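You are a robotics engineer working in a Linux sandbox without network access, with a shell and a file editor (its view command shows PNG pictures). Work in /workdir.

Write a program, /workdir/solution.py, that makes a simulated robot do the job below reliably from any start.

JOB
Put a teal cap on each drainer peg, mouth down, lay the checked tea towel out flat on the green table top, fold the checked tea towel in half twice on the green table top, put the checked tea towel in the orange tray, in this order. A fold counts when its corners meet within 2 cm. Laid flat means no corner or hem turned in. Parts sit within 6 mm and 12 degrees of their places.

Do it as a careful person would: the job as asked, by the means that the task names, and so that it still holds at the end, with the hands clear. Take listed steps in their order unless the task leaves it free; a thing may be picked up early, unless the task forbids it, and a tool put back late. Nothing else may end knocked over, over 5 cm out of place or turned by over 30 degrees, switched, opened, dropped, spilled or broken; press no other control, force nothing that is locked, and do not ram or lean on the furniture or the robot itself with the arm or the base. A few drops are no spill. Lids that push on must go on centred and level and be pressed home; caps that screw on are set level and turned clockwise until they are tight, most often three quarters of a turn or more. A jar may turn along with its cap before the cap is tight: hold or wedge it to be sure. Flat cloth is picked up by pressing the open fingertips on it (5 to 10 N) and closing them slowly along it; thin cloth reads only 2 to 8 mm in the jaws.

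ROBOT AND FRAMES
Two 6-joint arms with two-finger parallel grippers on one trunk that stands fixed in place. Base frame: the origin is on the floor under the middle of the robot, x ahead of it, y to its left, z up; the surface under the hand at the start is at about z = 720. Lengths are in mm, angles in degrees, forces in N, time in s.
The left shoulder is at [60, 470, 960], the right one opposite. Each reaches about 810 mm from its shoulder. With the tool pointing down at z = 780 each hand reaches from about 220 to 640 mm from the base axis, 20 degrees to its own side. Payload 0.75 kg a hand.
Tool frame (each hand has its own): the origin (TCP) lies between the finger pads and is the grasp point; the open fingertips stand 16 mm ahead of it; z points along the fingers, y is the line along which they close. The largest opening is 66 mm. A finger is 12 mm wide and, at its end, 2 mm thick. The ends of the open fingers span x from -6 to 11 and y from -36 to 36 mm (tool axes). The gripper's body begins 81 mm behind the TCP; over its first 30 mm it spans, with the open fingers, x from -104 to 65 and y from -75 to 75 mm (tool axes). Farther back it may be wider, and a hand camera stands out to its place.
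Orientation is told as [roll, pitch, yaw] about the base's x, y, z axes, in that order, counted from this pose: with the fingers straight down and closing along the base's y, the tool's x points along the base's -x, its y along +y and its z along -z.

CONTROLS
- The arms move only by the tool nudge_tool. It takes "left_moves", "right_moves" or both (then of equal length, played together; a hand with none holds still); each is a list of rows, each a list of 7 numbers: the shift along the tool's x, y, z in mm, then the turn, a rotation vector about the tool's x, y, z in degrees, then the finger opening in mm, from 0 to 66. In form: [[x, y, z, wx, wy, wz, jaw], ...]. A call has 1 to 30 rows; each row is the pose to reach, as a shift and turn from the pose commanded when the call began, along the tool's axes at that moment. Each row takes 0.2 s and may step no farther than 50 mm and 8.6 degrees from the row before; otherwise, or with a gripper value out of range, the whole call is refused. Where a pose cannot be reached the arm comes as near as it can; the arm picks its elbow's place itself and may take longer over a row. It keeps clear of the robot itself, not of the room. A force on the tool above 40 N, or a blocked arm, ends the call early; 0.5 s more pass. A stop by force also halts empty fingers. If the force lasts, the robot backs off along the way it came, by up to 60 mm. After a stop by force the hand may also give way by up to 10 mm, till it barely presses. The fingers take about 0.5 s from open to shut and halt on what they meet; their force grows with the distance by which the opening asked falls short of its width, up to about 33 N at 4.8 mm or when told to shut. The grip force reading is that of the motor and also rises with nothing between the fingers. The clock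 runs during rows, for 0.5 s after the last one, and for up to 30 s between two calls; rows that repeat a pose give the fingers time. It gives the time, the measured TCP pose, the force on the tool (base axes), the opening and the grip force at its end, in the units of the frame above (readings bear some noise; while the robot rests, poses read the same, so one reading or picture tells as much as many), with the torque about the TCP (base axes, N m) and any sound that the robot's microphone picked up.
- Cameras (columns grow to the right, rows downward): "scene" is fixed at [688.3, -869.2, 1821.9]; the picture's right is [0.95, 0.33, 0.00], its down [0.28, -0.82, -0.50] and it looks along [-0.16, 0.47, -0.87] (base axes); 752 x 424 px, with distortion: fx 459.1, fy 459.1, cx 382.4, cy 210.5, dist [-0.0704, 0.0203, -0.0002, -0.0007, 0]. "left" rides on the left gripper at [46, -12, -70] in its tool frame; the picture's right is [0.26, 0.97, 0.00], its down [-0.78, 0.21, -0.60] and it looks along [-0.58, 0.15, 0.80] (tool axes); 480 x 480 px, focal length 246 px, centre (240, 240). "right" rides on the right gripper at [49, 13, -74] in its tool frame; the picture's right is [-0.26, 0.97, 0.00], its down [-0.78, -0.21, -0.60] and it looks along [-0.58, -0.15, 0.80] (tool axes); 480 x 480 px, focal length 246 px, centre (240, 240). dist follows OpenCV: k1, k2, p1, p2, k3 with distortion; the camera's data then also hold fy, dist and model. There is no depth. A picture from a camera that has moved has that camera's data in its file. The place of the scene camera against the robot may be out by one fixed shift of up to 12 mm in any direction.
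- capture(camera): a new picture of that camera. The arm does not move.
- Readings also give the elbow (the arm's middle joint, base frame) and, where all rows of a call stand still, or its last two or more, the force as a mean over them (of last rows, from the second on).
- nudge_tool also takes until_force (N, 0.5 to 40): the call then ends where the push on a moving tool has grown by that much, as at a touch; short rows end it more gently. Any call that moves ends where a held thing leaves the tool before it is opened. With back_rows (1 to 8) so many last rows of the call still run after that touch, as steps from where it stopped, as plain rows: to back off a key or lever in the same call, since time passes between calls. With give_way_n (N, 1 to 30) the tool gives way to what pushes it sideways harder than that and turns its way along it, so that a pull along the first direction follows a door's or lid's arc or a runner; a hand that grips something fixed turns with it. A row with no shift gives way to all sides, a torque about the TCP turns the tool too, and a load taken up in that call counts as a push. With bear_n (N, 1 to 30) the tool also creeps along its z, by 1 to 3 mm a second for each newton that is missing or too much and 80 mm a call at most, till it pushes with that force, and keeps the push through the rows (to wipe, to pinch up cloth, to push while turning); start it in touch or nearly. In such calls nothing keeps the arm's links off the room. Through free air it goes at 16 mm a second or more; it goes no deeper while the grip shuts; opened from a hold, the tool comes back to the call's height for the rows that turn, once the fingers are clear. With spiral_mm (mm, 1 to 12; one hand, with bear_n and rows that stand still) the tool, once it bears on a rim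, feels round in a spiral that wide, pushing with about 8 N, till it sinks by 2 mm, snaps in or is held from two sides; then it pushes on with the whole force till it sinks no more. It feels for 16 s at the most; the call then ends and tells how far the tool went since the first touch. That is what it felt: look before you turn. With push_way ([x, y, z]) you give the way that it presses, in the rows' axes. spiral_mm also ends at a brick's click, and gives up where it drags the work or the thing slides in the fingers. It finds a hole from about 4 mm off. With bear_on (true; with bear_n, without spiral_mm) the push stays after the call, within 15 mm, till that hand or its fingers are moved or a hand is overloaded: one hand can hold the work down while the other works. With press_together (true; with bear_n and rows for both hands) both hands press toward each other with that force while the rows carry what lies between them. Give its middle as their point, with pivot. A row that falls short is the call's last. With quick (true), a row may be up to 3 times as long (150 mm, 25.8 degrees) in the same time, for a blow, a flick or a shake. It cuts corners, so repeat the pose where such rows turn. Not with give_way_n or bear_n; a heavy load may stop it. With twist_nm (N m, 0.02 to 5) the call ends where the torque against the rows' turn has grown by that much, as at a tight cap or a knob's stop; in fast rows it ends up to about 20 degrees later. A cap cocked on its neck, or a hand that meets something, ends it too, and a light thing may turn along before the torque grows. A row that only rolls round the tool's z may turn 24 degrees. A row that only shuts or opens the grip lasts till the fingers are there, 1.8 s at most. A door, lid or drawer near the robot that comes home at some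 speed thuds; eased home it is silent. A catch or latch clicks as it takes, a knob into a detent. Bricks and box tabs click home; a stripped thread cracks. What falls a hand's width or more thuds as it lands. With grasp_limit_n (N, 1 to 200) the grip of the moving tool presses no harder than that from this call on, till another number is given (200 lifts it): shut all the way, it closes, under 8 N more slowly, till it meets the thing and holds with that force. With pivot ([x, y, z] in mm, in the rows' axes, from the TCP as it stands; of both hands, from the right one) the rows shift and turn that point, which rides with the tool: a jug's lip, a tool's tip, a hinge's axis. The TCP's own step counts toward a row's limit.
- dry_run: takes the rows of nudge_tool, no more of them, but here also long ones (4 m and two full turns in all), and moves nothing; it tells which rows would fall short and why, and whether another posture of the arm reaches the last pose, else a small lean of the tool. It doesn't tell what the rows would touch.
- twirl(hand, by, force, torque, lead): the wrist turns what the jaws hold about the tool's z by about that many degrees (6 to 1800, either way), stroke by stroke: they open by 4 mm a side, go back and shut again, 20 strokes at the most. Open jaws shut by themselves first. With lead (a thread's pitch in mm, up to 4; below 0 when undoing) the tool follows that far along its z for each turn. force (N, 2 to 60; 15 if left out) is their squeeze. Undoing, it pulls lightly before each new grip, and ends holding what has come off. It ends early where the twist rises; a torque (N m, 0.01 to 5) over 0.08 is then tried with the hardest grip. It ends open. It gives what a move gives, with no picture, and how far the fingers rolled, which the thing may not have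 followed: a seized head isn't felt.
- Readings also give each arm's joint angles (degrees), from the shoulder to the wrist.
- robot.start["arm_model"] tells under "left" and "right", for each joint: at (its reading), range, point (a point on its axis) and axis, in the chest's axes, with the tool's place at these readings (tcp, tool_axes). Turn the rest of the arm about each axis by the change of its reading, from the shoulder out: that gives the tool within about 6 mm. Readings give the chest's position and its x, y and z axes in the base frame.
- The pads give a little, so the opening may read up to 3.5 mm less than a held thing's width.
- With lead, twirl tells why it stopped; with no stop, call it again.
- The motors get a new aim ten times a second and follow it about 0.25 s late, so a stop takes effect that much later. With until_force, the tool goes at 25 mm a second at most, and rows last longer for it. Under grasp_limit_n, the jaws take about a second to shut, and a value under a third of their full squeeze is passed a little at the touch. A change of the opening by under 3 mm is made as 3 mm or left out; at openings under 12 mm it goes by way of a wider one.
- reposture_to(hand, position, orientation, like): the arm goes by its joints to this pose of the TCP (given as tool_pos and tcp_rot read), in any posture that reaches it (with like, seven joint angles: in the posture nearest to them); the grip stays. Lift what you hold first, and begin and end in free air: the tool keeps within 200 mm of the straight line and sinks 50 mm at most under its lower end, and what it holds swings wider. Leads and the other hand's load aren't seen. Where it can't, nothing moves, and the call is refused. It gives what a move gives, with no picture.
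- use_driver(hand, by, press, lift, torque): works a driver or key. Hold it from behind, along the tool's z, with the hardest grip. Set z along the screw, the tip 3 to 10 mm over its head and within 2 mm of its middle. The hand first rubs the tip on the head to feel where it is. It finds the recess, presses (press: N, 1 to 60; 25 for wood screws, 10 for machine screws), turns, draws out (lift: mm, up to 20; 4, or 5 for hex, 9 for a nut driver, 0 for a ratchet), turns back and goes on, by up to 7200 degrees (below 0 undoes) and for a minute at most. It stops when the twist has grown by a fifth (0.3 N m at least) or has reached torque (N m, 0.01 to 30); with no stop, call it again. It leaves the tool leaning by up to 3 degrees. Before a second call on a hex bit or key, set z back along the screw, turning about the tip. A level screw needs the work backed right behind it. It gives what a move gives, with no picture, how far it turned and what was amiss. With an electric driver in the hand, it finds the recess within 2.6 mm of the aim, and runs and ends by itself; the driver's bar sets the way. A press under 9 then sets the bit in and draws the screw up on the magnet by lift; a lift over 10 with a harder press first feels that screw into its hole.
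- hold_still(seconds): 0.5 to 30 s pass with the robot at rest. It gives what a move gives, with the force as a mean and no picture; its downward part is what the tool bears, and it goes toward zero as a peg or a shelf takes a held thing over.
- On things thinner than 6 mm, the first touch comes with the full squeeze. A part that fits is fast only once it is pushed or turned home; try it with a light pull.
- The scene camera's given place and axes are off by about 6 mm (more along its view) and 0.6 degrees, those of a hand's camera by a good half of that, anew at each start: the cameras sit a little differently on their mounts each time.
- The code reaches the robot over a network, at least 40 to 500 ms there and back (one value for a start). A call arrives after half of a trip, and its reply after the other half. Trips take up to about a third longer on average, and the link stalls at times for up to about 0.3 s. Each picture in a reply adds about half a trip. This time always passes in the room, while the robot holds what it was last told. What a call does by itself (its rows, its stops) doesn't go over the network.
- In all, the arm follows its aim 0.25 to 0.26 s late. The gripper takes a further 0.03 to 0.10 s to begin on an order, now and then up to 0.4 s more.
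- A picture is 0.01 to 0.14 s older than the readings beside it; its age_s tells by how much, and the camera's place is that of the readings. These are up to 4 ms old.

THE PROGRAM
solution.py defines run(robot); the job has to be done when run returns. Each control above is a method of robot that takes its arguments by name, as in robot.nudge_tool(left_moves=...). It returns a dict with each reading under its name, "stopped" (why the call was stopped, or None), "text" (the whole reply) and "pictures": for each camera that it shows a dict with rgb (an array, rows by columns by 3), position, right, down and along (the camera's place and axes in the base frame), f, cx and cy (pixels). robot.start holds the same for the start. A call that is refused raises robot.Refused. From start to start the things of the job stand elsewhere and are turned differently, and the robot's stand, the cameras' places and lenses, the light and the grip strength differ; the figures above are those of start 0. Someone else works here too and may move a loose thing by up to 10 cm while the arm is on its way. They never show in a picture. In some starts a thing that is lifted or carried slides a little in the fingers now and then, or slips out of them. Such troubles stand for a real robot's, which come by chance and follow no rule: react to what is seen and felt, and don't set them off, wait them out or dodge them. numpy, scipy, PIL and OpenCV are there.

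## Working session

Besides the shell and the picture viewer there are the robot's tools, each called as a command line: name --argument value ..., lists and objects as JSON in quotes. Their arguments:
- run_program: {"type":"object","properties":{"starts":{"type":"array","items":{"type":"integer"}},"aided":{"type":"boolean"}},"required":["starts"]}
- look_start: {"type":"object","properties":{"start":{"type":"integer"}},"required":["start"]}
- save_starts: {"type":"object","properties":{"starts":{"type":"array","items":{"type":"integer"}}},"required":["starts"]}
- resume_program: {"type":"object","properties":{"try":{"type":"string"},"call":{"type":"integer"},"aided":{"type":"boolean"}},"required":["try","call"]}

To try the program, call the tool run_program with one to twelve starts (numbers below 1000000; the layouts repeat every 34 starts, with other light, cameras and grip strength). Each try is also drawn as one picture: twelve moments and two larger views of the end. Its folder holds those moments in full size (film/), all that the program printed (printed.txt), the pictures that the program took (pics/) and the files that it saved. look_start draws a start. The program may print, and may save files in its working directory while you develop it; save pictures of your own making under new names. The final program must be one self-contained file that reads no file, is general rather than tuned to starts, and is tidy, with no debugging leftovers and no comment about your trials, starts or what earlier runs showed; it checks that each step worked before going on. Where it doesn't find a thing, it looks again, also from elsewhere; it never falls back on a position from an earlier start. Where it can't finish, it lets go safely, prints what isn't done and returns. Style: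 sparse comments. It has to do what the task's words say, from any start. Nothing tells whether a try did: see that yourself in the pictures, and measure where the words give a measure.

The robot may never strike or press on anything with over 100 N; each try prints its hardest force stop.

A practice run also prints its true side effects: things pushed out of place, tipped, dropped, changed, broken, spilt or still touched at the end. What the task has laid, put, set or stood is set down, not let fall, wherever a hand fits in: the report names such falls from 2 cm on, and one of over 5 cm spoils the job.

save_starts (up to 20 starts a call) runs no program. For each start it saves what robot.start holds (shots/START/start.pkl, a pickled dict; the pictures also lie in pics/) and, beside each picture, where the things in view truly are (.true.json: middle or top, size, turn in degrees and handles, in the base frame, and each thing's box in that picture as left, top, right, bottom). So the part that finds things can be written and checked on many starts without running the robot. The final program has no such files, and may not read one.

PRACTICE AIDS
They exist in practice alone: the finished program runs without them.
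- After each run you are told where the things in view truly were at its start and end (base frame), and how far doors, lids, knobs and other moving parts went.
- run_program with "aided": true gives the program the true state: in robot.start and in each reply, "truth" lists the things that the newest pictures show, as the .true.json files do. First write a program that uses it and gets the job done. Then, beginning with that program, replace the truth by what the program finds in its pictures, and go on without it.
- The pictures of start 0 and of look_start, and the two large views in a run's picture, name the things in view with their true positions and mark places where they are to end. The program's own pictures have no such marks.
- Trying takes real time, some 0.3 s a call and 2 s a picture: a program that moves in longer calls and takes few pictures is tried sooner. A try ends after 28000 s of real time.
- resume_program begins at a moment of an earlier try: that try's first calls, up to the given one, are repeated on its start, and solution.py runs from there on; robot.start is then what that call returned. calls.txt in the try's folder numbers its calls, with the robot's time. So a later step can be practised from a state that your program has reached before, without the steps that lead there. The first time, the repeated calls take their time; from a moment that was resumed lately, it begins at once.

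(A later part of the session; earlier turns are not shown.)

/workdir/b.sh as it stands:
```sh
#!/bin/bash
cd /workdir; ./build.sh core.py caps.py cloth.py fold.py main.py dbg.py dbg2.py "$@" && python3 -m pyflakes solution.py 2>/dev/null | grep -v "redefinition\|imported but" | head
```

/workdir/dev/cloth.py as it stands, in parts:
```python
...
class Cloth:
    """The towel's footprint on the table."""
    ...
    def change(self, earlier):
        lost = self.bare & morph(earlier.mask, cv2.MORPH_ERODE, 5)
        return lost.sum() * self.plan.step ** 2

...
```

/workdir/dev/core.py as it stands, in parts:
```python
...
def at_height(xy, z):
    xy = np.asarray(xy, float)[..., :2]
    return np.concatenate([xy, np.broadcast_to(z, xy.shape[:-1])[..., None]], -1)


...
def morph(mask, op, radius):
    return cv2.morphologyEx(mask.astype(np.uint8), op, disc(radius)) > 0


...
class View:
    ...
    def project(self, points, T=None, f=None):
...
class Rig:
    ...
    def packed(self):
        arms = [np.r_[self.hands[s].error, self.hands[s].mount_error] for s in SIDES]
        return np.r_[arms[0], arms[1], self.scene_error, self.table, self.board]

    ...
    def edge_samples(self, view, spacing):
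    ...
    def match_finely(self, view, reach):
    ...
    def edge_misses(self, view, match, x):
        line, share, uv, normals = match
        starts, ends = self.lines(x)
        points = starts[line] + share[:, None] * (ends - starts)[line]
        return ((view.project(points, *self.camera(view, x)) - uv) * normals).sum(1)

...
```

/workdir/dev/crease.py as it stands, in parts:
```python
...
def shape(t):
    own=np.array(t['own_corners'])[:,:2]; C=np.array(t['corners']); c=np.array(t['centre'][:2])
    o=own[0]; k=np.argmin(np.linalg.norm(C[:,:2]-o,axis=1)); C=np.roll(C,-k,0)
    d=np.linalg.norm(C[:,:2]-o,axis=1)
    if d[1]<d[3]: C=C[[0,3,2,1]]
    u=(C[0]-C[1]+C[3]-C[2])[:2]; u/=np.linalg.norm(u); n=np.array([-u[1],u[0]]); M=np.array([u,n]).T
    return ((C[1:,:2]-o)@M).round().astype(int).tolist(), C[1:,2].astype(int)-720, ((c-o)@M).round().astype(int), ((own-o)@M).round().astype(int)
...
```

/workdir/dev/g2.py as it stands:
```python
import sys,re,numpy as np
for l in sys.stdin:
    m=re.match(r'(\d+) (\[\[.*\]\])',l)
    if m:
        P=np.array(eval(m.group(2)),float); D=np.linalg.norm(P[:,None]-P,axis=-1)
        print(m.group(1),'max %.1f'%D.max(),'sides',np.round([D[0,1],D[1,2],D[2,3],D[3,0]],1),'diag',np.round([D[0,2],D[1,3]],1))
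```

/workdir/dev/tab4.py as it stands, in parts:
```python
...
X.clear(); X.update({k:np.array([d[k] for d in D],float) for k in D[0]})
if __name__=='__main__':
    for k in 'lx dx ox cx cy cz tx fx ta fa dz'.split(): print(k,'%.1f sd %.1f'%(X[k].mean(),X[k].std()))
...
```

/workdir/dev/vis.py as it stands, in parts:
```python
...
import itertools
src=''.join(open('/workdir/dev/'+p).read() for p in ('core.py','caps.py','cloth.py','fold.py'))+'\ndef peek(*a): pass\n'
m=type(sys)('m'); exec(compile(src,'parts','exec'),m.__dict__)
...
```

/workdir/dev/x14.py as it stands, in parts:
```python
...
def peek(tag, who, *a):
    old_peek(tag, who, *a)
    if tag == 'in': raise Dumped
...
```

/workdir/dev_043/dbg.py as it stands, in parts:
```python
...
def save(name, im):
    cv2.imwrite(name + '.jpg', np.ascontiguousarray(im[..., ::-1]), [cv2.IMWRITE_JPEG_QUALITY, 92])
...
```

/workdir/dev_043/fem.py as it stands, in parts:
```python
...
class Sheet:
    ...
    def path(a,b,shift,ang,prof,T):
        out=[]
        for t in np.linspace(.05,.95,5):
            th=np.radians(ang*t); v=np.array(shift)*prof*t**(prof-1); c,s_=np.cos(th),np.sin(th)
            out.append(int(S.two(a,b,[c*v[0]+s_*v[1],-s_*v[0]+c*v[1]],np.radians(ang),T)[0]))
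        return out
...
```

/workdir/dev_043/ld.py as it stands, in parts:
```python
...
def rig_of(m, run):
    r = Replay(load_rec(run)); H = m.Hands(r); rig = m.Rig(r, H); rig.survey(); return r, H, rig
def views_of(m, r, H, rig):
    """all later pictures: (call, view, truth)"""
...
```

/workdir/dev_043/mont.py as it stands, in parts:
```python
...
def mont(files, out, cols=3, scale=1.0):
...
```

View /workdir/v/m.png

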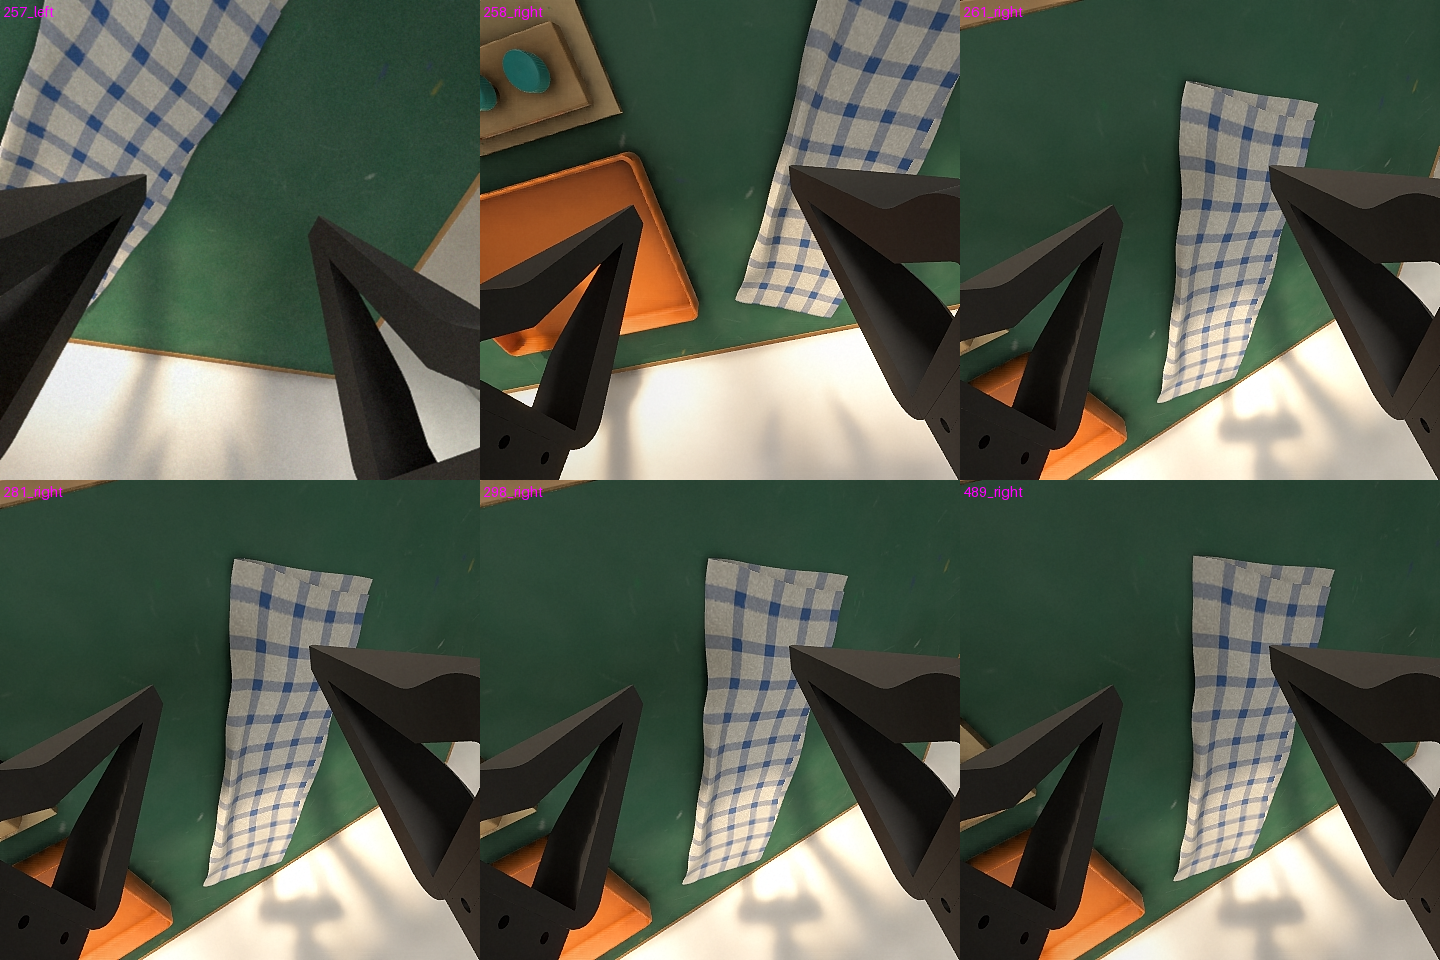

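```bash
cd /workdir && python3 - <<'E'
from PIL import Image
a=[Image.open('runs/069_start308/film/%s.png'%n) for n in ('05_327s','06_376s')]
print(a[0].size)
w,h=a[0].size
M=Image.new('RGB',(1500,600))
for k,i in enumerate(a): M.paste(i.crop((int(w*.42),int(h*.15),int(w*.76),int(h*.63))).resize((750,600),Image.BICUBIC),(750*k,0))
M.save('v/m.png')
E
grep -h "crease \[\[" runs/06[0-38]_start*/log.txt | awk '{print $NF}' | sort -n | tr '\n' ' '; echo; grep -h "pinch" runs/068_start*/log.txt | cut -c1-70 | head -12; cat dev/dbg.py | head -90
```

```text
(640, 400)
1.8 1.8 1.9 1.9 1.9 1.9 1.9 1.9 1.9 1.9 1.9 2.0 2.0 2.0 2.0 2.0 2.0 2.0 2.0 2.0 2.0 2.0 2.0 2.0 2.0 2.0 2.0 2.0 2.0 2.0 2.0 2.0 2.0 2.0 2.0 2.0 2.0 2.0 2.0 2.0 2.1 2.1 2.1 2.1 2.1 2.1 2.1 2.1 2.1 2.1 2.1 2.2 2.2 2.2 2.2 2.2 2.2 2.2 2.2 2.2 2.3 2.3 2.3 2.4 
166 pinch [(3.5, [0, 2, 1, 13]), (3.8, [1, 1, 2, 11])]
186 pinch [(3.9, [2, -2, 2, 13]), (3.0, [1, 0, 1, 10])]
178 pinch [(2.2, [3, -1, 2, 17]), (2.9, [-1, 0, 0, 6])]
178 pinch [(2.0, [3, -1, 1, 12]), (2.2, [4, 2, 3, 7])]
177 pinch [(2.1, [3, -1, 2, 14]), (2.3, [1, 2, 0, 7])]
178 pinch [(5.0, [2, -2, 0, 10]), (2.2, [0, 1, 1, 10])]
161 pinch [(3.9, [3, 0, 1, 13]), (3.7, [0, 1, 2, 13])]
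181 pinch [(4.5, [2, -1, 1, 10]), (3.0, [1, 0, -1, 9])]
167 pinch [(4.8, [1, 0, 1, 14]), (4.1, [0, 0, 1, 10])]
167 pinch [(2.7, [1, 0, 1, 14]), (3.1, [1, 1, 2, 11])]
166 pinch [(2.1, [1, -1, 2, 12]), (2.3, [1, -1, 2, 5])]
166 pinch [(4.4, [2, -1, 1, 13]), (4.8, [0, -1, 1, 13])]


# ---- development only
import os, pickle, time, sys, traceback
np.set_printoptions(precision=1, suppress=True, linewidth=200)
import re
START = int(re.search(r'start(\d+)', os.getcwd()).group(1)) if 'start' in os.getcwd() else -1
FIRST = 0
def log(*a):
    with open('log.txt', 'a') as f: print(*a, file=f)
def load_rec(p):
    f = open(p, 'rb'); R = []
    while True:
        try: R.append(pickle.load(f))
        except EOFError: return R
class Spy:
    def __init__(s, robot):
        s.r = robot; s.start = robot.start; s.Refused = robot.Refused; s.n = 0; s.t = 0; s.old = []; s.jump = None; s.stage = FIRST
        if type(robot).__name__ == 'Fake':
            s.old = robot.old; s.start = s.old[0][2]
        elif 'arm_model' not in robot.start or robot.start.get('time_s', 0) > 0:
            base, s.stage = [l.split() for l in open('/workdir/dev/resume.txt') if l.split()[0].endswith('start%d' % START)][-1]
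            s.old = load_rec('/workdir/runs/%s/rec.pkl' % base)[:20]; s.start = s.old[0][2]; s.jump = robot.start
        s.truth = s.start.get('truth')
        s.board = next((np.array(t['centre'][:2]) for t in s.truth or [] if t['name'] == 'draining board'), None)
        s.rec = open('rec.pkl', 'wb'); pickle.dump(('start', {}, s.start), s.rec)
    def __getattr__(s, name):
        def call(**kw):
            s.n += 1
            if s.n < len(s.old):
                assert s.old[s.n][0] == name and s.old[s.n][1].get('camera') == kw.get('camera'), ('replay differs', s.n, name, s.old[s.n][0])
                q = s.old[s.n][2]
                if s.n == len(s.old) - 1: log('---- live from call', s.n + 1)
            else:
                q = getattr(s.r, name)(**kw)
            if name == 'capture' and q.get('truth'): s.truth = q['truth']
            s.t = q.get('time_s', s.t)
            if q.get('stopped') or 'short' in q['text'] or 'sound' in q['text']:
                log('   !!', s.n, name, [l[:150] for l in q['text'].split('\n') if not l.startswith(('left_', 'right_', 'chest', 'time_s')) and 'joints allow' not in l])
            pickle.dump((name, kw, q), s.rec); s.rec.flush()
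            return q
        return call
    def towel(s):
        return next((t for t in s.truth or [] if 'towel' in t['name']), None)
def save(name, im):
    cv2.imwrite(name + '.jpg', np.ascontiguousarray(im[..., ::-1]), [cv2.IMWRITE_JPEG_QUALITY, 92])
def fmt(a): return np.round(np.array(a, float), 1).tolist()
class Lab:
    def __init__(s, robot):
        s.robot = Spy(robot); s.hands = Hands(s.robot); s.rig = Rig(s.robot, s.hands)
        T = {t['name']: t for t in s.robot.truth}
        s.rig.survey()
        s.off = np.r_[s.rig.board[:2] - T['draining board']['centre'][:2], 0] + [1, 0, 0]
        s.k = 0
    def corners(s):
        return np.array(s.robot.towel()['own_corners']) + s.off
    def snap(s, cam, tag=''):
        v = s.rig.look(cam); s.k += 1
        im = np.clip(v.rgb * (100 / v.felt_bright), 0, 255).astype(np.uint8)
        save('p%02d_%s' % (s.k, tag), im); return v
    def state(s, side, tag=''):
        a = s.hands[side]; log('   ', tag, side, 'tip', fmt(a.tip()[:3, 3]), 'miss', fmt(a.tip()[:3, 3] - a.goal[:3, 3]), 'F', fmt(a.force), 'w', a.width)
def ortho(views, lo, hi, res=1., z=722.):
    xs, ys = np.arange(hi[0], lo[0], -res), np.arange(hi[1], lo[1], -res)
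    P = at_height(np.stack(np.meshgrid(xs, ys, indexing='ij'), -1), z)
    out = np.zeros(P.shape, np.float32); best = np.zeros(P.shape[:2])
    for v in views:
        uv = v.project(P).astype(np.float32)
        d = P - v.T[:3, 3]
        q = v.sees(P) * v.f[0] / norm(d) * np.abs(unit(d)[..., 2]) ** 2
        im = cv2.remap(v.rgb, uv[..., 0], uv[..., 1], cv2.INTER_LINEAR) * (90 / v.felt_bright)
        out[q > best] = im[q > best]; best = np.maximum(q, best)
    return np.clip(out, 0, 255).astype(np.uint8)
def mark(im, lo, hi, res, pts, col=(255, 0, 0)):
    for p in pts:
        cv2.circle(im, (int((hi[1] - p[1]) / res), int((hi[0] - p[0]) / res)), 3, col, 1)
    return im
def guarded(f):
    def run(robot):
        try: f(robot)
        except Exception: log(' | '.join(l.strip() for l in traceback.format_exc().split('\n') if l.strip() and '^^' not in l and '~~' not in l)[-330:])
    return run
```

View /workdir/v/m.png

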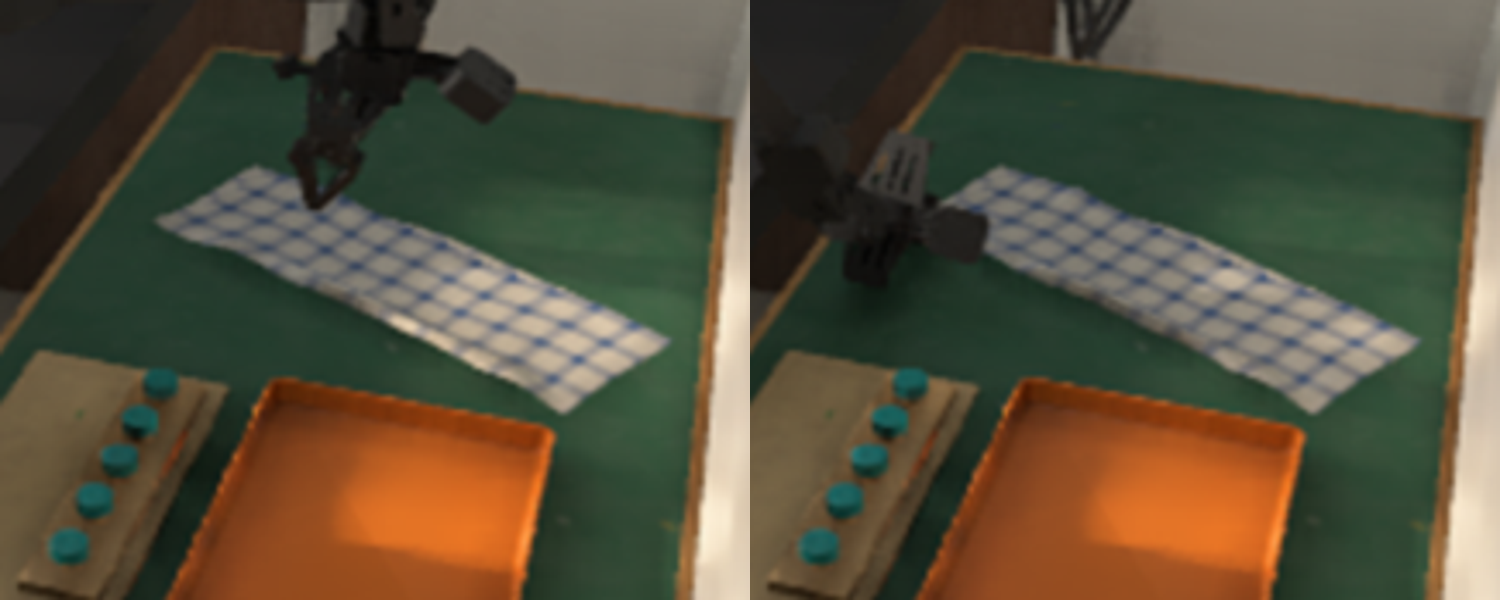

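```bash
cd /workdir; cat dev/dbg2.py; cat build.sh; cat dev/resume.txt | tail -5; cat dev/state.py; cat dev/x14.py; sed -n 1,24p runs/069_start308/calls.txt | tr '\n' ';'
```

```text
SPY = []; LAST = 9
def ri(a): return np.round(np.array(a, float)).astype(int).tolist() if np.isfinite(np.array(a, float)).all() else str(np.round(a))
def truth_line(kind):
    s = SPY[0]
    if not s.truth: return ''
    if kind == 'caps':
        return [ri(t['centre']) + ([t['tilt']] if t.get('tilt') else []) for t in s.truth if 'bottle' in t['name']]
    t = s.towel()
    if not t: return 'no towel'
    C = np.array(t['own_corners']); d = lambda a, b: int(round(norm(C[a] - C[b])))
    P = [d(0, 3), d(1, 2), d(0, 1), d(3, 2), d(0, 2), d(1, 3)]
    if t['lies_open'] > .8: return 'flat %s top %d %s' % (ri(C.mean(0)[:2]), t['top_z'] - 720, P)
    if P[2] > 300:
        u = unit(C[1] + C[2] - C[0] - C[3])[:2]; M = np.array([u, across(u)])
        return 'strip %s %d top %d gaps %s %s len %d' % (ri(C.mean(0) - [0, 0, 720]), bearing(u), t['top_z'] - 720, ri(M @ (C[0] - C[3])[:2]), ri(M @ (C[1] - C[2])[:2]), P[2])
    return 'at %s %s open %.2f top %d max %d' % (ri(C.mean(0) - [0, 0, 720]), ri(C - C.mean(0)), t['lies_open'], t['top_z'] - 720, max(P))
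def trace(cls, name, show=lambda s, a, r: ''):
    f = getattr(cls, name)
    def g(self, *a, **k):
        r = f(self, *a, **k)
        msg = show(self, a, r)
        if msg is not None: log(SPY[0].n, name, msg)
        return r
    setattr(cls, name, g)
def show_inspect(s, a, r):
    return truth_line('towel')
old_cloth = Cloth.__init__
def new_cloth(self, views, rig, *a, **k):
    old_cloth(self, views, rig, *a, **k); self.views = views
Cloth.__init__ = new_cloth
def snap_cloth(s, a, r):
    lo, hi = np.array([200., -330]), np.array([740., 480])
    if r.points[:, 1].mean() < -250: lo[1], hi[1] = -700, 110
    save('c%03d' % SPY[0].n, ortho(r.views, lo, hi, 1.4))
    return show_inspect(s, a, r)
exec(open('/workdir/dev/traces.py').read())
real_run = run
@guarded
def run(robot):
    SPY.append(Spy(robot)); real_run(SPY[0]); log('END', SPY[0].t, truth_line('towel'))

old_steps = steps
def steps(hands, rig):
    all_ = old_steps(hands, rig); S['rig'] = rig
    return all_[:1] + all_[1 + FIRST:1 + LAST]
#!/bin/bash
cd /workdir/dev; cat "$@" > ../solution.py; python3 -m py_compile ../solution.py; date
024_start31 3
033_start11 3
038_start11 3

class Pk(pickle.Pickler):
    def persistent_id(s, o):
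        if isinstance(o, type) and globals().get(o.__name__) is o and o.__name__ in ('Arm', 'Hands', 'Rig', 'Towel', 'Spatula', 'View', 'Plan', 'Caps'): return o.__name__
        if isinstance(o, Spy): return 'SPY'
class Up(pickle.Unpickler):
    def persistent_load(s, n): return SPY[0] if n == 'SPY' else globals()[n]
class Dumped(BaseException): pass
def dump_at(cls, name, path):
    def g(self, *a):
        Pk(open(path, 'wb')).dump((self, a, S, SPY[0].board, SPY[0].truth)); print('DUMPED', START, name, SPY[0].n); raise Dumped
    setattr(cls, name, g)
def resumed(robot, path):
    s = Spy.__new__(Spy); s.r = robot; s.start = robot.start; s.Refused = robot.Refused; s.n = 0; s.t = 0; s.old = []; s.jump = None
    s.rec = open('rec.pkl', 'wb'); SPY.append(s)
    self, a, S_, s.board, s.truth = Up(open(path, 'rb')).load(); S.update(S_)
    return self, a

V = dict(w=56, s=36, d=21, h=19, r1=0, r2=0, cs=34, pin=0, climb=2.5, h2=2); V.update(VARIANTS.get('all', {})); V.update(VARIANTS.get(START, {}))
def take_packet(self):
    hand, (spot, way) = self.right, S['args'][:2]
    w, depth = V['w'], V['d']
    if V['pin']:
        pin = {'left': self.left.arm.eased(pose(at_height(spot + V['pin'] * way, CLOTH_Z + 4), 0, 0, -20))}
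        self.hands.follow({'left': [shifted(pin['left'], h * UP) for h in (90, 15)]}, jaws={'left': 0})
        self.hands.press(pin, 4)
    self.hands.move('right', hand.at(spot - 40 * way, 60, way, 45, 0, w), jaw=w)
    hand.feel_table(spot - 11 * way, way, V['s'], 0, w)
    skim = [(d, V['climb'] * (max(d, 0) / depth) ** 2 - .5, V['s']) for d in np.linspace(-8, depth, 8)]
    rise = np.linspace(skim[-1], (depth + V['h'] / 4 - V['r1'], V['h'], V['cs']), 5)[1:]
    def where():
        T = hand.arm.tip(); p = apply(T, [0, hand.arm.width / 2 * -np.sign(T[2, 1]), 0]); return ri([(p[:2] - spot) @ way, p[2] - hand.floor, np.degrees(np.arcsin(-T[2, 2]))])
    W = []
    for part in (skim, rise):
        self.hands.drag({'right': [hand.at(spot + d * way, h, way, s, 0, w) for d, h, s in part]}, {'right': 0})
        W.append(where()); shot('right')
    jaws = np.linspace(w, 0, 7)[1:]; t = np.linspace(0, 1, 7)[1:]
    self.hands.drag({'right': [hand.at(spot + (rise[-1, 0] - V['r2'] * k) * way, V['h'] + V['h2'] * k, way, V['cs'], 0, j) for k, j in zip(t, jaws)]}, {'right': 0}, {'right': jaws})
    self.hands.set_jaws({'right': 0}, free=False, grasp_limit_n=200); hand.arm.jaw = 0
    W.append(where()); log('  where', W)
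    if V['pin']: self.hands.rise(['left'], 90)
    return way
Towel.take_packet = take_packet
old_peek = peek
def peek(tag, who, *a):
    old_peek(tag, who, *a)
    if tag == 'in': raise Dumped
@guarded
def run(robot):
    self, S['args'] = resumed(robot, '/workdir/dev/states/%d_scoop.pkl' % START)
    try: self.draw_into_tray()
    except Dumped: pass
    print(VARIANTS.get('all'), VARIANTS.get(START), [l.strip().replace(', ', ',') for l in open('log.txt') if l.startswith(('  where', '  taken', '  rim', '  in'))])
1 2.3 s nudge_tool;2 2.5 s capture;3 2.7 s capture;4 3.0 s capture;5 6.3 s nudge_tool;6 6.4 s capture;7 6.6 s capture;8 10.6 s nudge_tool;9 10.8 s capture;10 11.0 s capture;11 14.2 s nudge_tool;12 14.3 s capture;13 14.5 s capture;14 19.6 s nudge_tool;15 19.7 s capture;16 20.0 s capture;17 25.4 s nudge_tool;18 25.6 s capture;19 25.8 s capture;20 32.9 s nudge_tool;21 38.7 s nudge_tool;22 38.9 s capture;23 40.2 s nudge_tool;24 40.4 s capture;
```

```bash
cd /workdir && sed -i 's/^LAST = 9/LAST = 0/' dev/traces.py && ./b.sh x11.py; sed -i 's/^LAST = 0/LAST = 9/' dev/traces.py; cat dev/ld.py
```

```text
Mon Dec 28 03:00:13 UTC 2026
"""offline: rebuild the rig from a try's record"""
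import sys, os, pickle, importlib.util, numpy as np, cv2
sys.path.insert(0, '/workdir/dev')
from mont import mont
def module(*parts):
    src = ''.join(open('/workdir/dev/' + p).read() for p in parts)
    m = type(sys)('m'); exec(compile(src, 'parts', 'exec'), m.__dict__); return m
def load_rec(p):
    f = open('/workdir/runs/%s/rec.pkl' % p, 'rb'); R = []
    while True:
        try: R.append(pickle.load(f))
        except EOFError: return R
class Replay:
    def __init__(s, R): s.R = R; s.n = 0; s.start = R[0][2]
    def __getattr__(s, name):
        def call(**kw):
            s.n += 1; assert s.R[s.n][0] == name, (s.n, name, s.R[s.n][0]); return s.R[s.n][2]
        return call
def rig_of(m, run):
    r = Replay(load_rec(run)); H = m.Hands(r); rig = m.Rig(r, H); rig.survey(); return r, H, rig
def views_of(m, r, H, rig):
    """all later pictures: (call, view, truth)"""
    out = []
    while r.n + 1 < len(r.R):
        name, kw, q = r.R[r.n + 1]
        if name == 'capture': v = rig.look(kw['camera']); out.append((r.n, v, q.get('truth')))
        else:
            r.n += 1
            if 'left_width' in q:
                for a in H.arms.values(): a.read(q)
    return out
```

run_program --starts '[308]' --aided true

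```text
start 308: the program ran to its end; ended at 477 s after 348 calls; force stops 0; side effects: none; picture: runs/070_start308/film.png
truly, at the start (base frame, mm): teal bottle cap middle [285.0, -468.0, 734.0], turned -90.0 degrees; teal bottle cap middle [275.0, -409.0, 734.0], turned -40.0 degrees; teal bottle cap middle [285.0, -350.0, 734.0], turned 10.0 degrees; teal bottle cap middle [275.0, -291.0, 734.0], turned 60.0 degrees; teal bottle cap middle [285.0, -232.0, 734.0], turned 110.0 degrees; checked tea towel middle [403.0, 267.0, 720.0], its own corners [[173.0, 186.0, 658.0], [566.0, 47.0, 722.0], [672.0, 346.0, 721.0], [231.0, 474.0, 698.0]], 100% lying open; green table top top [498.0, -150.0, 720.0], turned -90.0 degrees; orange tray top [563.0, -350.0, 724.0], turned 0.0 degrees; cap drainer middle [370.0, -350.0, 746.0], turned 0.0 degrees; draining board middle [328.0, -350.0, 724.0], turned 0.0 degrees; orange tray middle [563.0, -350.0, 735.0], turned 0.0 degrees; folded yellow t-shirt middle [421.0, -638.0, 751.0], turned -89.0 degrees; folded yellow t-shirt middle [419.0, -635.0, 730.0], turned -91.0 degrees
truly, at the end (base frame, mm): teal bottle cap middle [370.0, -448.0, 759.0], turned -90.0 degrees; teal bottle cap middle [372.0, -398.0, 759.0], turned -41.0 degrees; teal bottle cap middle [370.0, -348.0, 759.0], turned 10.0 degrees; teal bottle cap middle [373.0, -297.0, 759.0], turned 59.0 degrees; teal bottle cap middle [373.0, -246.0, 759.0], turned 110.0 degrees; checked tea towel middle [403.0, 267.0, 720.0], its own corners [[173.0, 186.0, 658.0], [566.0, 47.0, 722.0], [672.0, 346.0, 721.0], [231.0, 474.0, 698.0]], 100% lying open; green table top top [498.0, -150.0, 720.0], turned -90.0 degrees; orange tray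 top [563.0, -350.0, 724.0], turned 0.0 degrees; cap drainer middle [371.0, -349.0, 746.0], turned 0.0 degrees; draining board middle [328.0, -350.0, 724.0], turned 0.0 degrees; folded yellow t-shirt middle [421.0, -638.0, 751.0], turned -89.0 degrees; folded yellow t-shirt middle [419.0, -635.0, 730.0], turned -91.0 degrees; orange tray middle [563.0, -350.0, 735.0], turned 0.0 degrees
Not done: lay the towel flat; fold the towel in half; fold it in half again; put it in the tray; see that the caps are still on; bring the hands clear (the towel does not come to lie flat).
```

```bash
cd /workdir && cut -c1-230 runs/070_start308/log.txt | head -60; grep -h calibrate runs/068_start*/log.txt | cut -c1-160
```

```text
19 calibrate [2.1, 2.3, 2.2, 1.8, 2.2, 2.7, 2.1, 2.6, 0.9, 1.8, inf, 2.1, 1.3]
19 locate_tray [61.8, -202.1, -90.8]
      f 113 calls 1 z 757 miss [2.5, 1.9, 1.9] Fz 2.8
120 take_stock ([], 0, [[370, -448, 759], [372, -398, 759], [370, -348, 759], [373, -297, 759], [373, -246, 759]])
125 inspect flat [410, 263] top 5 [296, 317, 422, 460, 528, 543]
129 change 2063.25
134 inspect flat [410, 263] top 5 [296, 317, 422, 460, 528, 543]
138 change 1543.5
143 inspect flat [410, 263] top 5 [296, 317, 422, 460, 528, 543]
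147 change 1350.0
152 inspect flat [410, 263] top 5 [296, 317, 422, 460, 528, 543]
156 change 1379.25
161 inspect flat [410, 263] top 5 [296, 317, 422, 460, 528, 543]
165 change 1307.25
170 inspect flat [410, 263] top 5 [296, 317, 422, 460, 528, 543]
174 change 1206.0
179 inspect flat [410, 263] top 5 [296, 317, 422, 460, 528, 543]
183 change 1444.5
188 inspect flat [410, 263] top 5 [296, 317, 422, 460, 528, 543]
192 change 1302.75
TROUBLE 193 Traceback (most recent call last): | line 1571, in attempt | line 1232, in lay_flat | <run_path>.Trouble: the towel does not come to lie flat | 
   !! 194 nudge_tool ["stopped in row 15 (right hand): the force on the tool changed by as much as was asked; the commanded pose now lies on the row's line, as far along as "]
202 inspect flat [410, 263] top 5 [296, 317, 422, 460, 528, 543]
206 change 1352.25
211 inspect flat [410, 263] top 5 [296, 317, 422, 460, 528, 543]
215 change 1365.75
220 inspect flat [410, 263] top 5 [296, 317, 422, 460, 528, 543]
224 change 1374.75
229 inspect flat [410, 263] top 5 [296, 317, 422, 460, 528, 543]
233 change 1336.5
238 inspect flat [410, 263] top 5 [296, 317, 422, 460, 528, 543]
242 change 1318.5
247 inspect flat [410, 263] top 5 [296, 317, 422, 460, 528, 543]
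251 change 1305.0
256 inspect flat [410, 263] top 5 [296, 317, 422, 460, 528, 543]
260 change 1473.75
265 inspect flat [410, 263] top 5 [296, 317, 422, 460, 528, 543]
269 change 1381.5
TROUBLE 270 Traceback (most recent call last): | line 1571, in attempt | line 1232, in lay_flat | <run_path>.Trouble: the towel does not come to lie flat | 
277 inspect flat [410, 263] top 5 [296, 317, 422, 460, 528, 543]
281 change 1203.75
286 inspect flat [410, 263] top 5 [296, 317, 422, 460, 528, 543]
290 change 1496.25
295 inspect flat [410, 263] top 5 [296, 317, 422, 460, 528, 543]
299 change 1386.0
304 inspect flat [410, 263] top 5 [296, 317, 422, 460, 528, 543]
308 change 1212.75
313 inspect flat [410, 263] top 5 [296, 317, 422, 460, 528, 543]
317 change 1228.5
322 inspect flat [410, 263] top 5 [296, 317, 422, 460, 528, 543]
326 change 1318.5
331 inspect flat [410, 263] top 5 [296, 317, 422, 460, 528, 543]
335 change 1359.0
340 inspect flat [410, 263] top 5 [296, 317, 422, 460, 528, 543]
344 change 1336.5
TROUBLE 345 Traceback (most recent call last): | line 1571, in attempt | line 1232, in lay_flat | <run_path>.Trouble: the towel does not come to lie flat | 
END 476.9 flat [410, 263] top 5 [296, 317, 422, 460, 528, 543]
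19 calibrate [2.3, 2.0, 1.3, 2.0, 1.6, 1.5, 2.3, 2.8, 2.4, 1.7, 2.9, 0.6, 1.9]
19 calibrate [2.1, 2.1, 1.0, 2.9, 2.2, 1.5, 2.7, 2.6, 2.4, 2.5, 4.9, 1.8, 1.7]
19 calibrate [1.9, 2.3, 2.1, 2.4, 2.4, inf, 0.5, 3.0, 2.1, 2.7, inf, 1.9, 1.3]
19 calibrate [2.1, 2.5, 1.3, 2.2, 2.8, 2.2, 2.5, 2.3, 2.2, 1.8, inf, 0.2, 2.9]
19 calibrate [2.2, 2.5, 2.3, 1.3, 2.2, 2.2, 2.1, 2.5, 2.4, 2.2, 1.7, 2.2, 0.3]
19 calibrate [1.7, 0.3, 0.4, 2.1, 0.5, 2.4, 0.2, 2.4, 2.4, 0.5, 2.4, 2.1, 2.7]
19 calibrate [1.2, 2.4, 2.5, 3.0, 2.1, 2.0, 1.7, 2.7, 2.1, 6.1, 4.7, 2.0, 2.9]
19 calibrate [2.1, 0.4, 0.2, 0.1, 0.7, 2.2, 2.4, 2.3, 2.4, 0.2, inf, 0.2, 0.4]
19 calibrate [2.2, 2.1, 2.5, 2.5, 2.1, 0.6, 2.7, 2.1, 1.7, 2.5, 2.7, 2.0, 3.0]
25 calibrate [2.3, 2.4, 0.6, 1.7, 2.3, 2.4, 2.3, 1.7, 2.4, 2.7, 1.8, 0.0, 2.6]
19 calibrate [0.8, 2.4, 2.1, 1.1, 5.5, 2.2, 2.4, 3.2, 4.0, 2.8, inf, 1.6, 2.3]
19 calibrate [2.2, 0.4, 2.0, 2.8, 2.4, 1.6, 2.1, 2.6, 2.4, 2.5, 1.3, 0.3, 0.1]
```

```bash
cd /workdir && export OMP_NUM_THREADS=1; cat > dev/chg.py <<'E'
import sys; sys.path.insert(0,'/workdir/dev')
from ld import *
def build():
    src=''.join(l for p in ('core.py','caps.py','cloth.py','fold.py') for l in open('/workdir/dev/'+p) if not l.strip().startswith('peek(')); m=type(sys)('m'); exec(src,m.__dict__); return m
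if __name__=='__main__':
    m=build(); run=sys.argv[1]; a,b=int(sys.argv[2]),int(sys.argv[3])
    r,H,rig=rig_of(m,run); r.R=r.R[:b+1]
    np.set_printoptions(precision=1,suppress=True,linewidth=200)
    print(rig.table,rig.board,rig.scene_error); [print(s,H[s].error,H[s].mount_error) for s in H.arms]
    W={n:v for n,v,t in views_of(m,r,H,rig)}
    A=m.Cloth([W[n] for n in range(a-2,a+1)],rig); B=m.Cloth([W[n] for n in range(b-2,b+1)],rig)
    lost=B.bare&m.morph(A.mask,cv2.MORPH_ERODE,5); print(B.change(A))
    P=m.at_height(A.plan.points,722); ims=[]
    for n in [*range(a-2,a+1),*range(b-2,b+1)]:
        v=W[n]; im=v.rgb.copy()
        for mask,col in ((A.mask&~m.morph(A.mask,cv2.MORPH_ERODE,1),(0,255,255)),(lost,(255,0,0))):
            uv=v.project(P[mask]).round().astype(int); ok=(uv>=0).all(1)&(uv<im.shape[1::-1]).all(1); im[uv[ok,1],uv[ok,0]]=col
        ims.append(im if v.arm else im[:,200:680])
    mont(ims,'/workdir/v/m.png',3,1)
E
python3 dev/chg.py 070_start308 125 129
```

```text
[ 500.6 -148.2   -0.2] [ 328.5 -347.7   -0.3] [-0.5  0.2  0.7 -0.4  0.4  0.1 -0.1]
left [ 0.6 -0.1  0.  -3.4 -1.1 -1.1 -2.1  0.1  0.9 -0.  -0.1 -0.2  0.1  0.   0. ] [ 1.9 -3.2  5.   0.2 -0.   0.1]
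right [ 0.2 -0.  -0.4  0.3  0.7  2.3  2.2 -0.1  0.9 -0.2 -0.2  0.   0.2  0.2  0.1] [ 2.  -0.3 -2.1 -0.2  0.2  0.1]
2063.25
```

View /workdir/v/m.png

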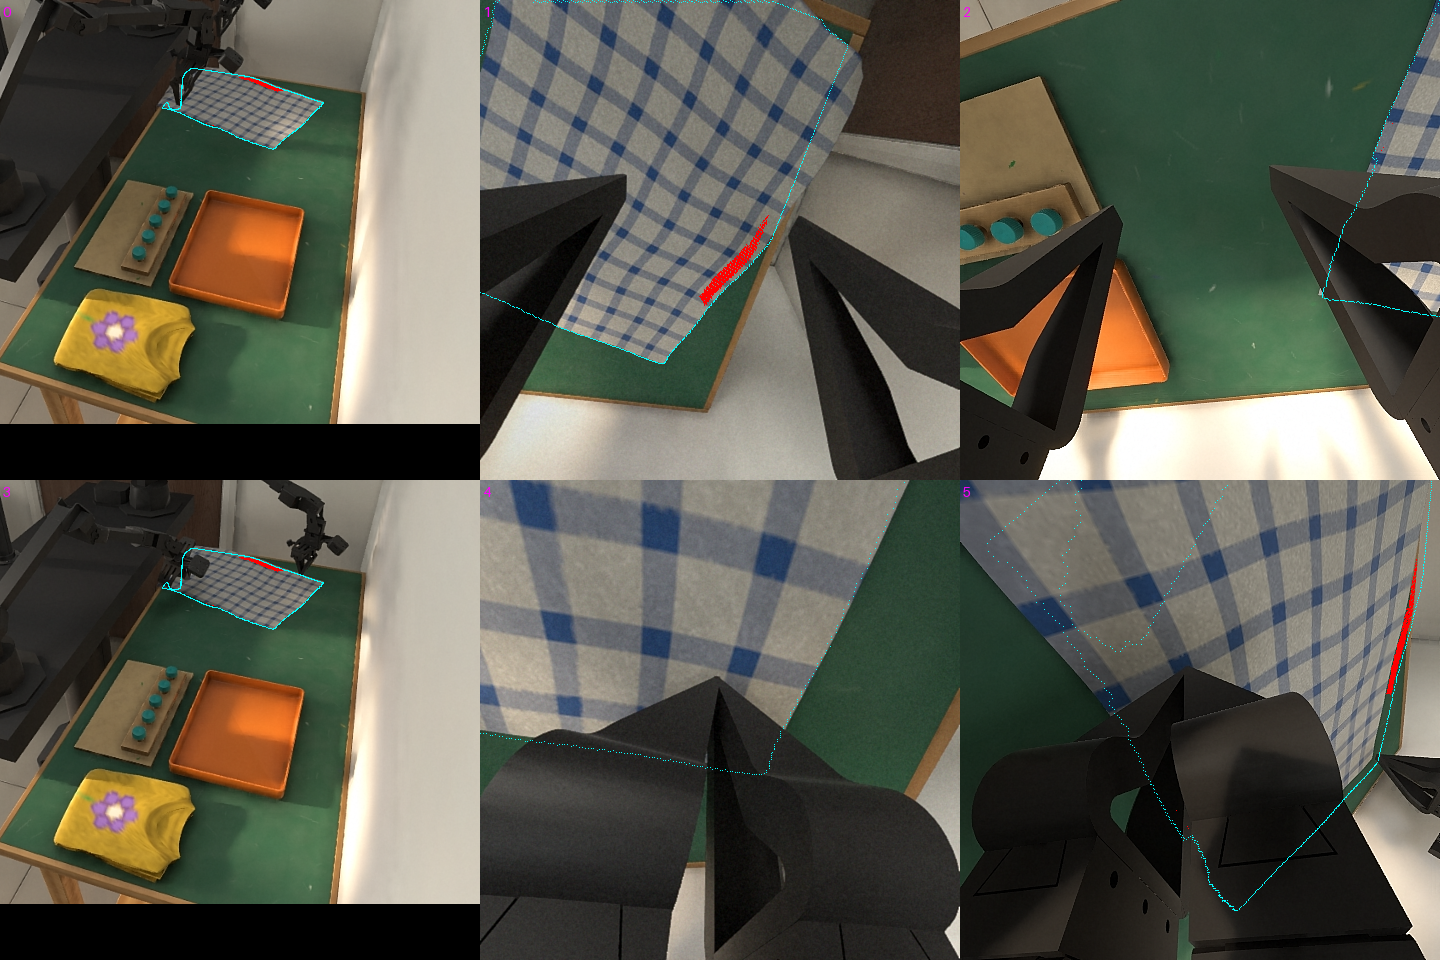

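```bash
cd /workdir && export OMP_NUM_THREADS=1 && cat > dev/posefit.py <<'E'
import sys; sys.path.insert(0,'/workdir/dev')
from chg import *
m=build(); np.set_printoptions(precision=1,suppress=True,linewidth=200)
run=sys.argv[1]; r,H,rig=rig_of(m,run); r.R=r.R[:int(sys.argv[3])+1]
ims=[]
for n,v,t in [(0,v,None) for v in rig.views]*(sys.argv[2]=='0')+views_of(m,r,H,rig):
    if v.name!='right' or n<int(sys.argv[2]): continue
    im=v.rgb.copy(); line,share,P,ways=rig.edge_samples(v,6)
    for p in v.project(P): cv2.circle(im,tuple(p.round().astype(int).tolist()),1,(255,0,0),-1)
    mt=rig.match_finely(v,8); e=rig.edge_misses(v,mt,rig.packed())
    print(n,v.q,[(int(l),int((mt[0]==l).sum()),round(float(np.median(e[mt[0]==l])),1)) for l in np.unique(mt[0])]); ims.append(im)
mont(ims[:9],'/workdir/v/m.png',3,1)
E
python3 dev/posefit.py 070_start308 0 0; python3 dev/posefit.py 070_start308 118 147
```

```text
0 [ 11.5  -0.3  98.1   4.2 102.   11.5] [(0, 17, 0.2), (1, 28, 0.0), (3, 74, 0.0), (4, 15, 0.3), (5, 17, 0.5), (6, 18, 0.3), (7, 36, 0.0)]
0 [ 22.    0.  125.3   0.2  54.7 -38.1] [(1, 9, 0.2), (3, 29, 0.0), (4, 8, 0.0), (5, 52, 0.1), (6, 11, 0.7), (7, 31, 0.0)]
0 [ 29.1   3.1 137.1  -0.1  39.7  29.1] [(1, 1, -1.0), (3, 24, 0.4), (4, 21, 0.0), (5, 29, 0.0), (6, 18, 0.0), (7, 61, 0.2)]
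0 [ 23.9   2.5 122.6   0.3  55.   83.5] [(0, 15, 0.0), (3, 37, 0.0), (5, 48, 0.0), (6, 16, -0.6), (7, 34, 0.0)]
0 [ 47.7  17.9 109.2   5.4  28.6 -10.8] [(4, 3, 0.2), (5, 4, -6.9)]
0 [  37.5   22.2   88.3  -10.1   66.3 -108.8] [(3, 30, 0.0), (4, 18, 0.3), (5, 42, 0.2)]
118 [ 25.8  14.4 100.6   2.8  79.2   7.8] [(1, 7, 1.0), (4, 25, 0.0), (5, 36, -0.8), (6, 30, 0.0), (7, 55, 1.2)]
120 [17.3 25.1 90.   1.2 79.2 -0.3] [(1, 31, 1.5), (4, 24, 0.3), (5, 53, -0.8), (6, 23, -0.5)]
125 [52.1 35.8 65.3  7.2 84.7 48.2] [(1, 23, 4.0), (3, 27, -5.3), (4, 23, 0.5), (5, 1, -3.5), (7, 14, 5.0)]
129 [71.  60.2 55.5 -0.6 27.7 88.9] [(2, 12, 7.5)]
134 [46.2 42.1 52.3  8.6 87.7 43.7] [(1, 27, 4.3), (4, 34, 1.0), (5, 20, -4.0)]
138 [70.9 59.8 56.3 -0.2 26.4 89. ] [(2, 13, 7.3)]
143 [45.8 42.8 51.   8.3 88.7 43.6] [(1, 24, 4.3), (4, 33, 1.0), (5, 19, -4.3)]
147 [70.3 59.3 56.9  0.3 26.7 87.5] [(2, 12, 7.2)]
```

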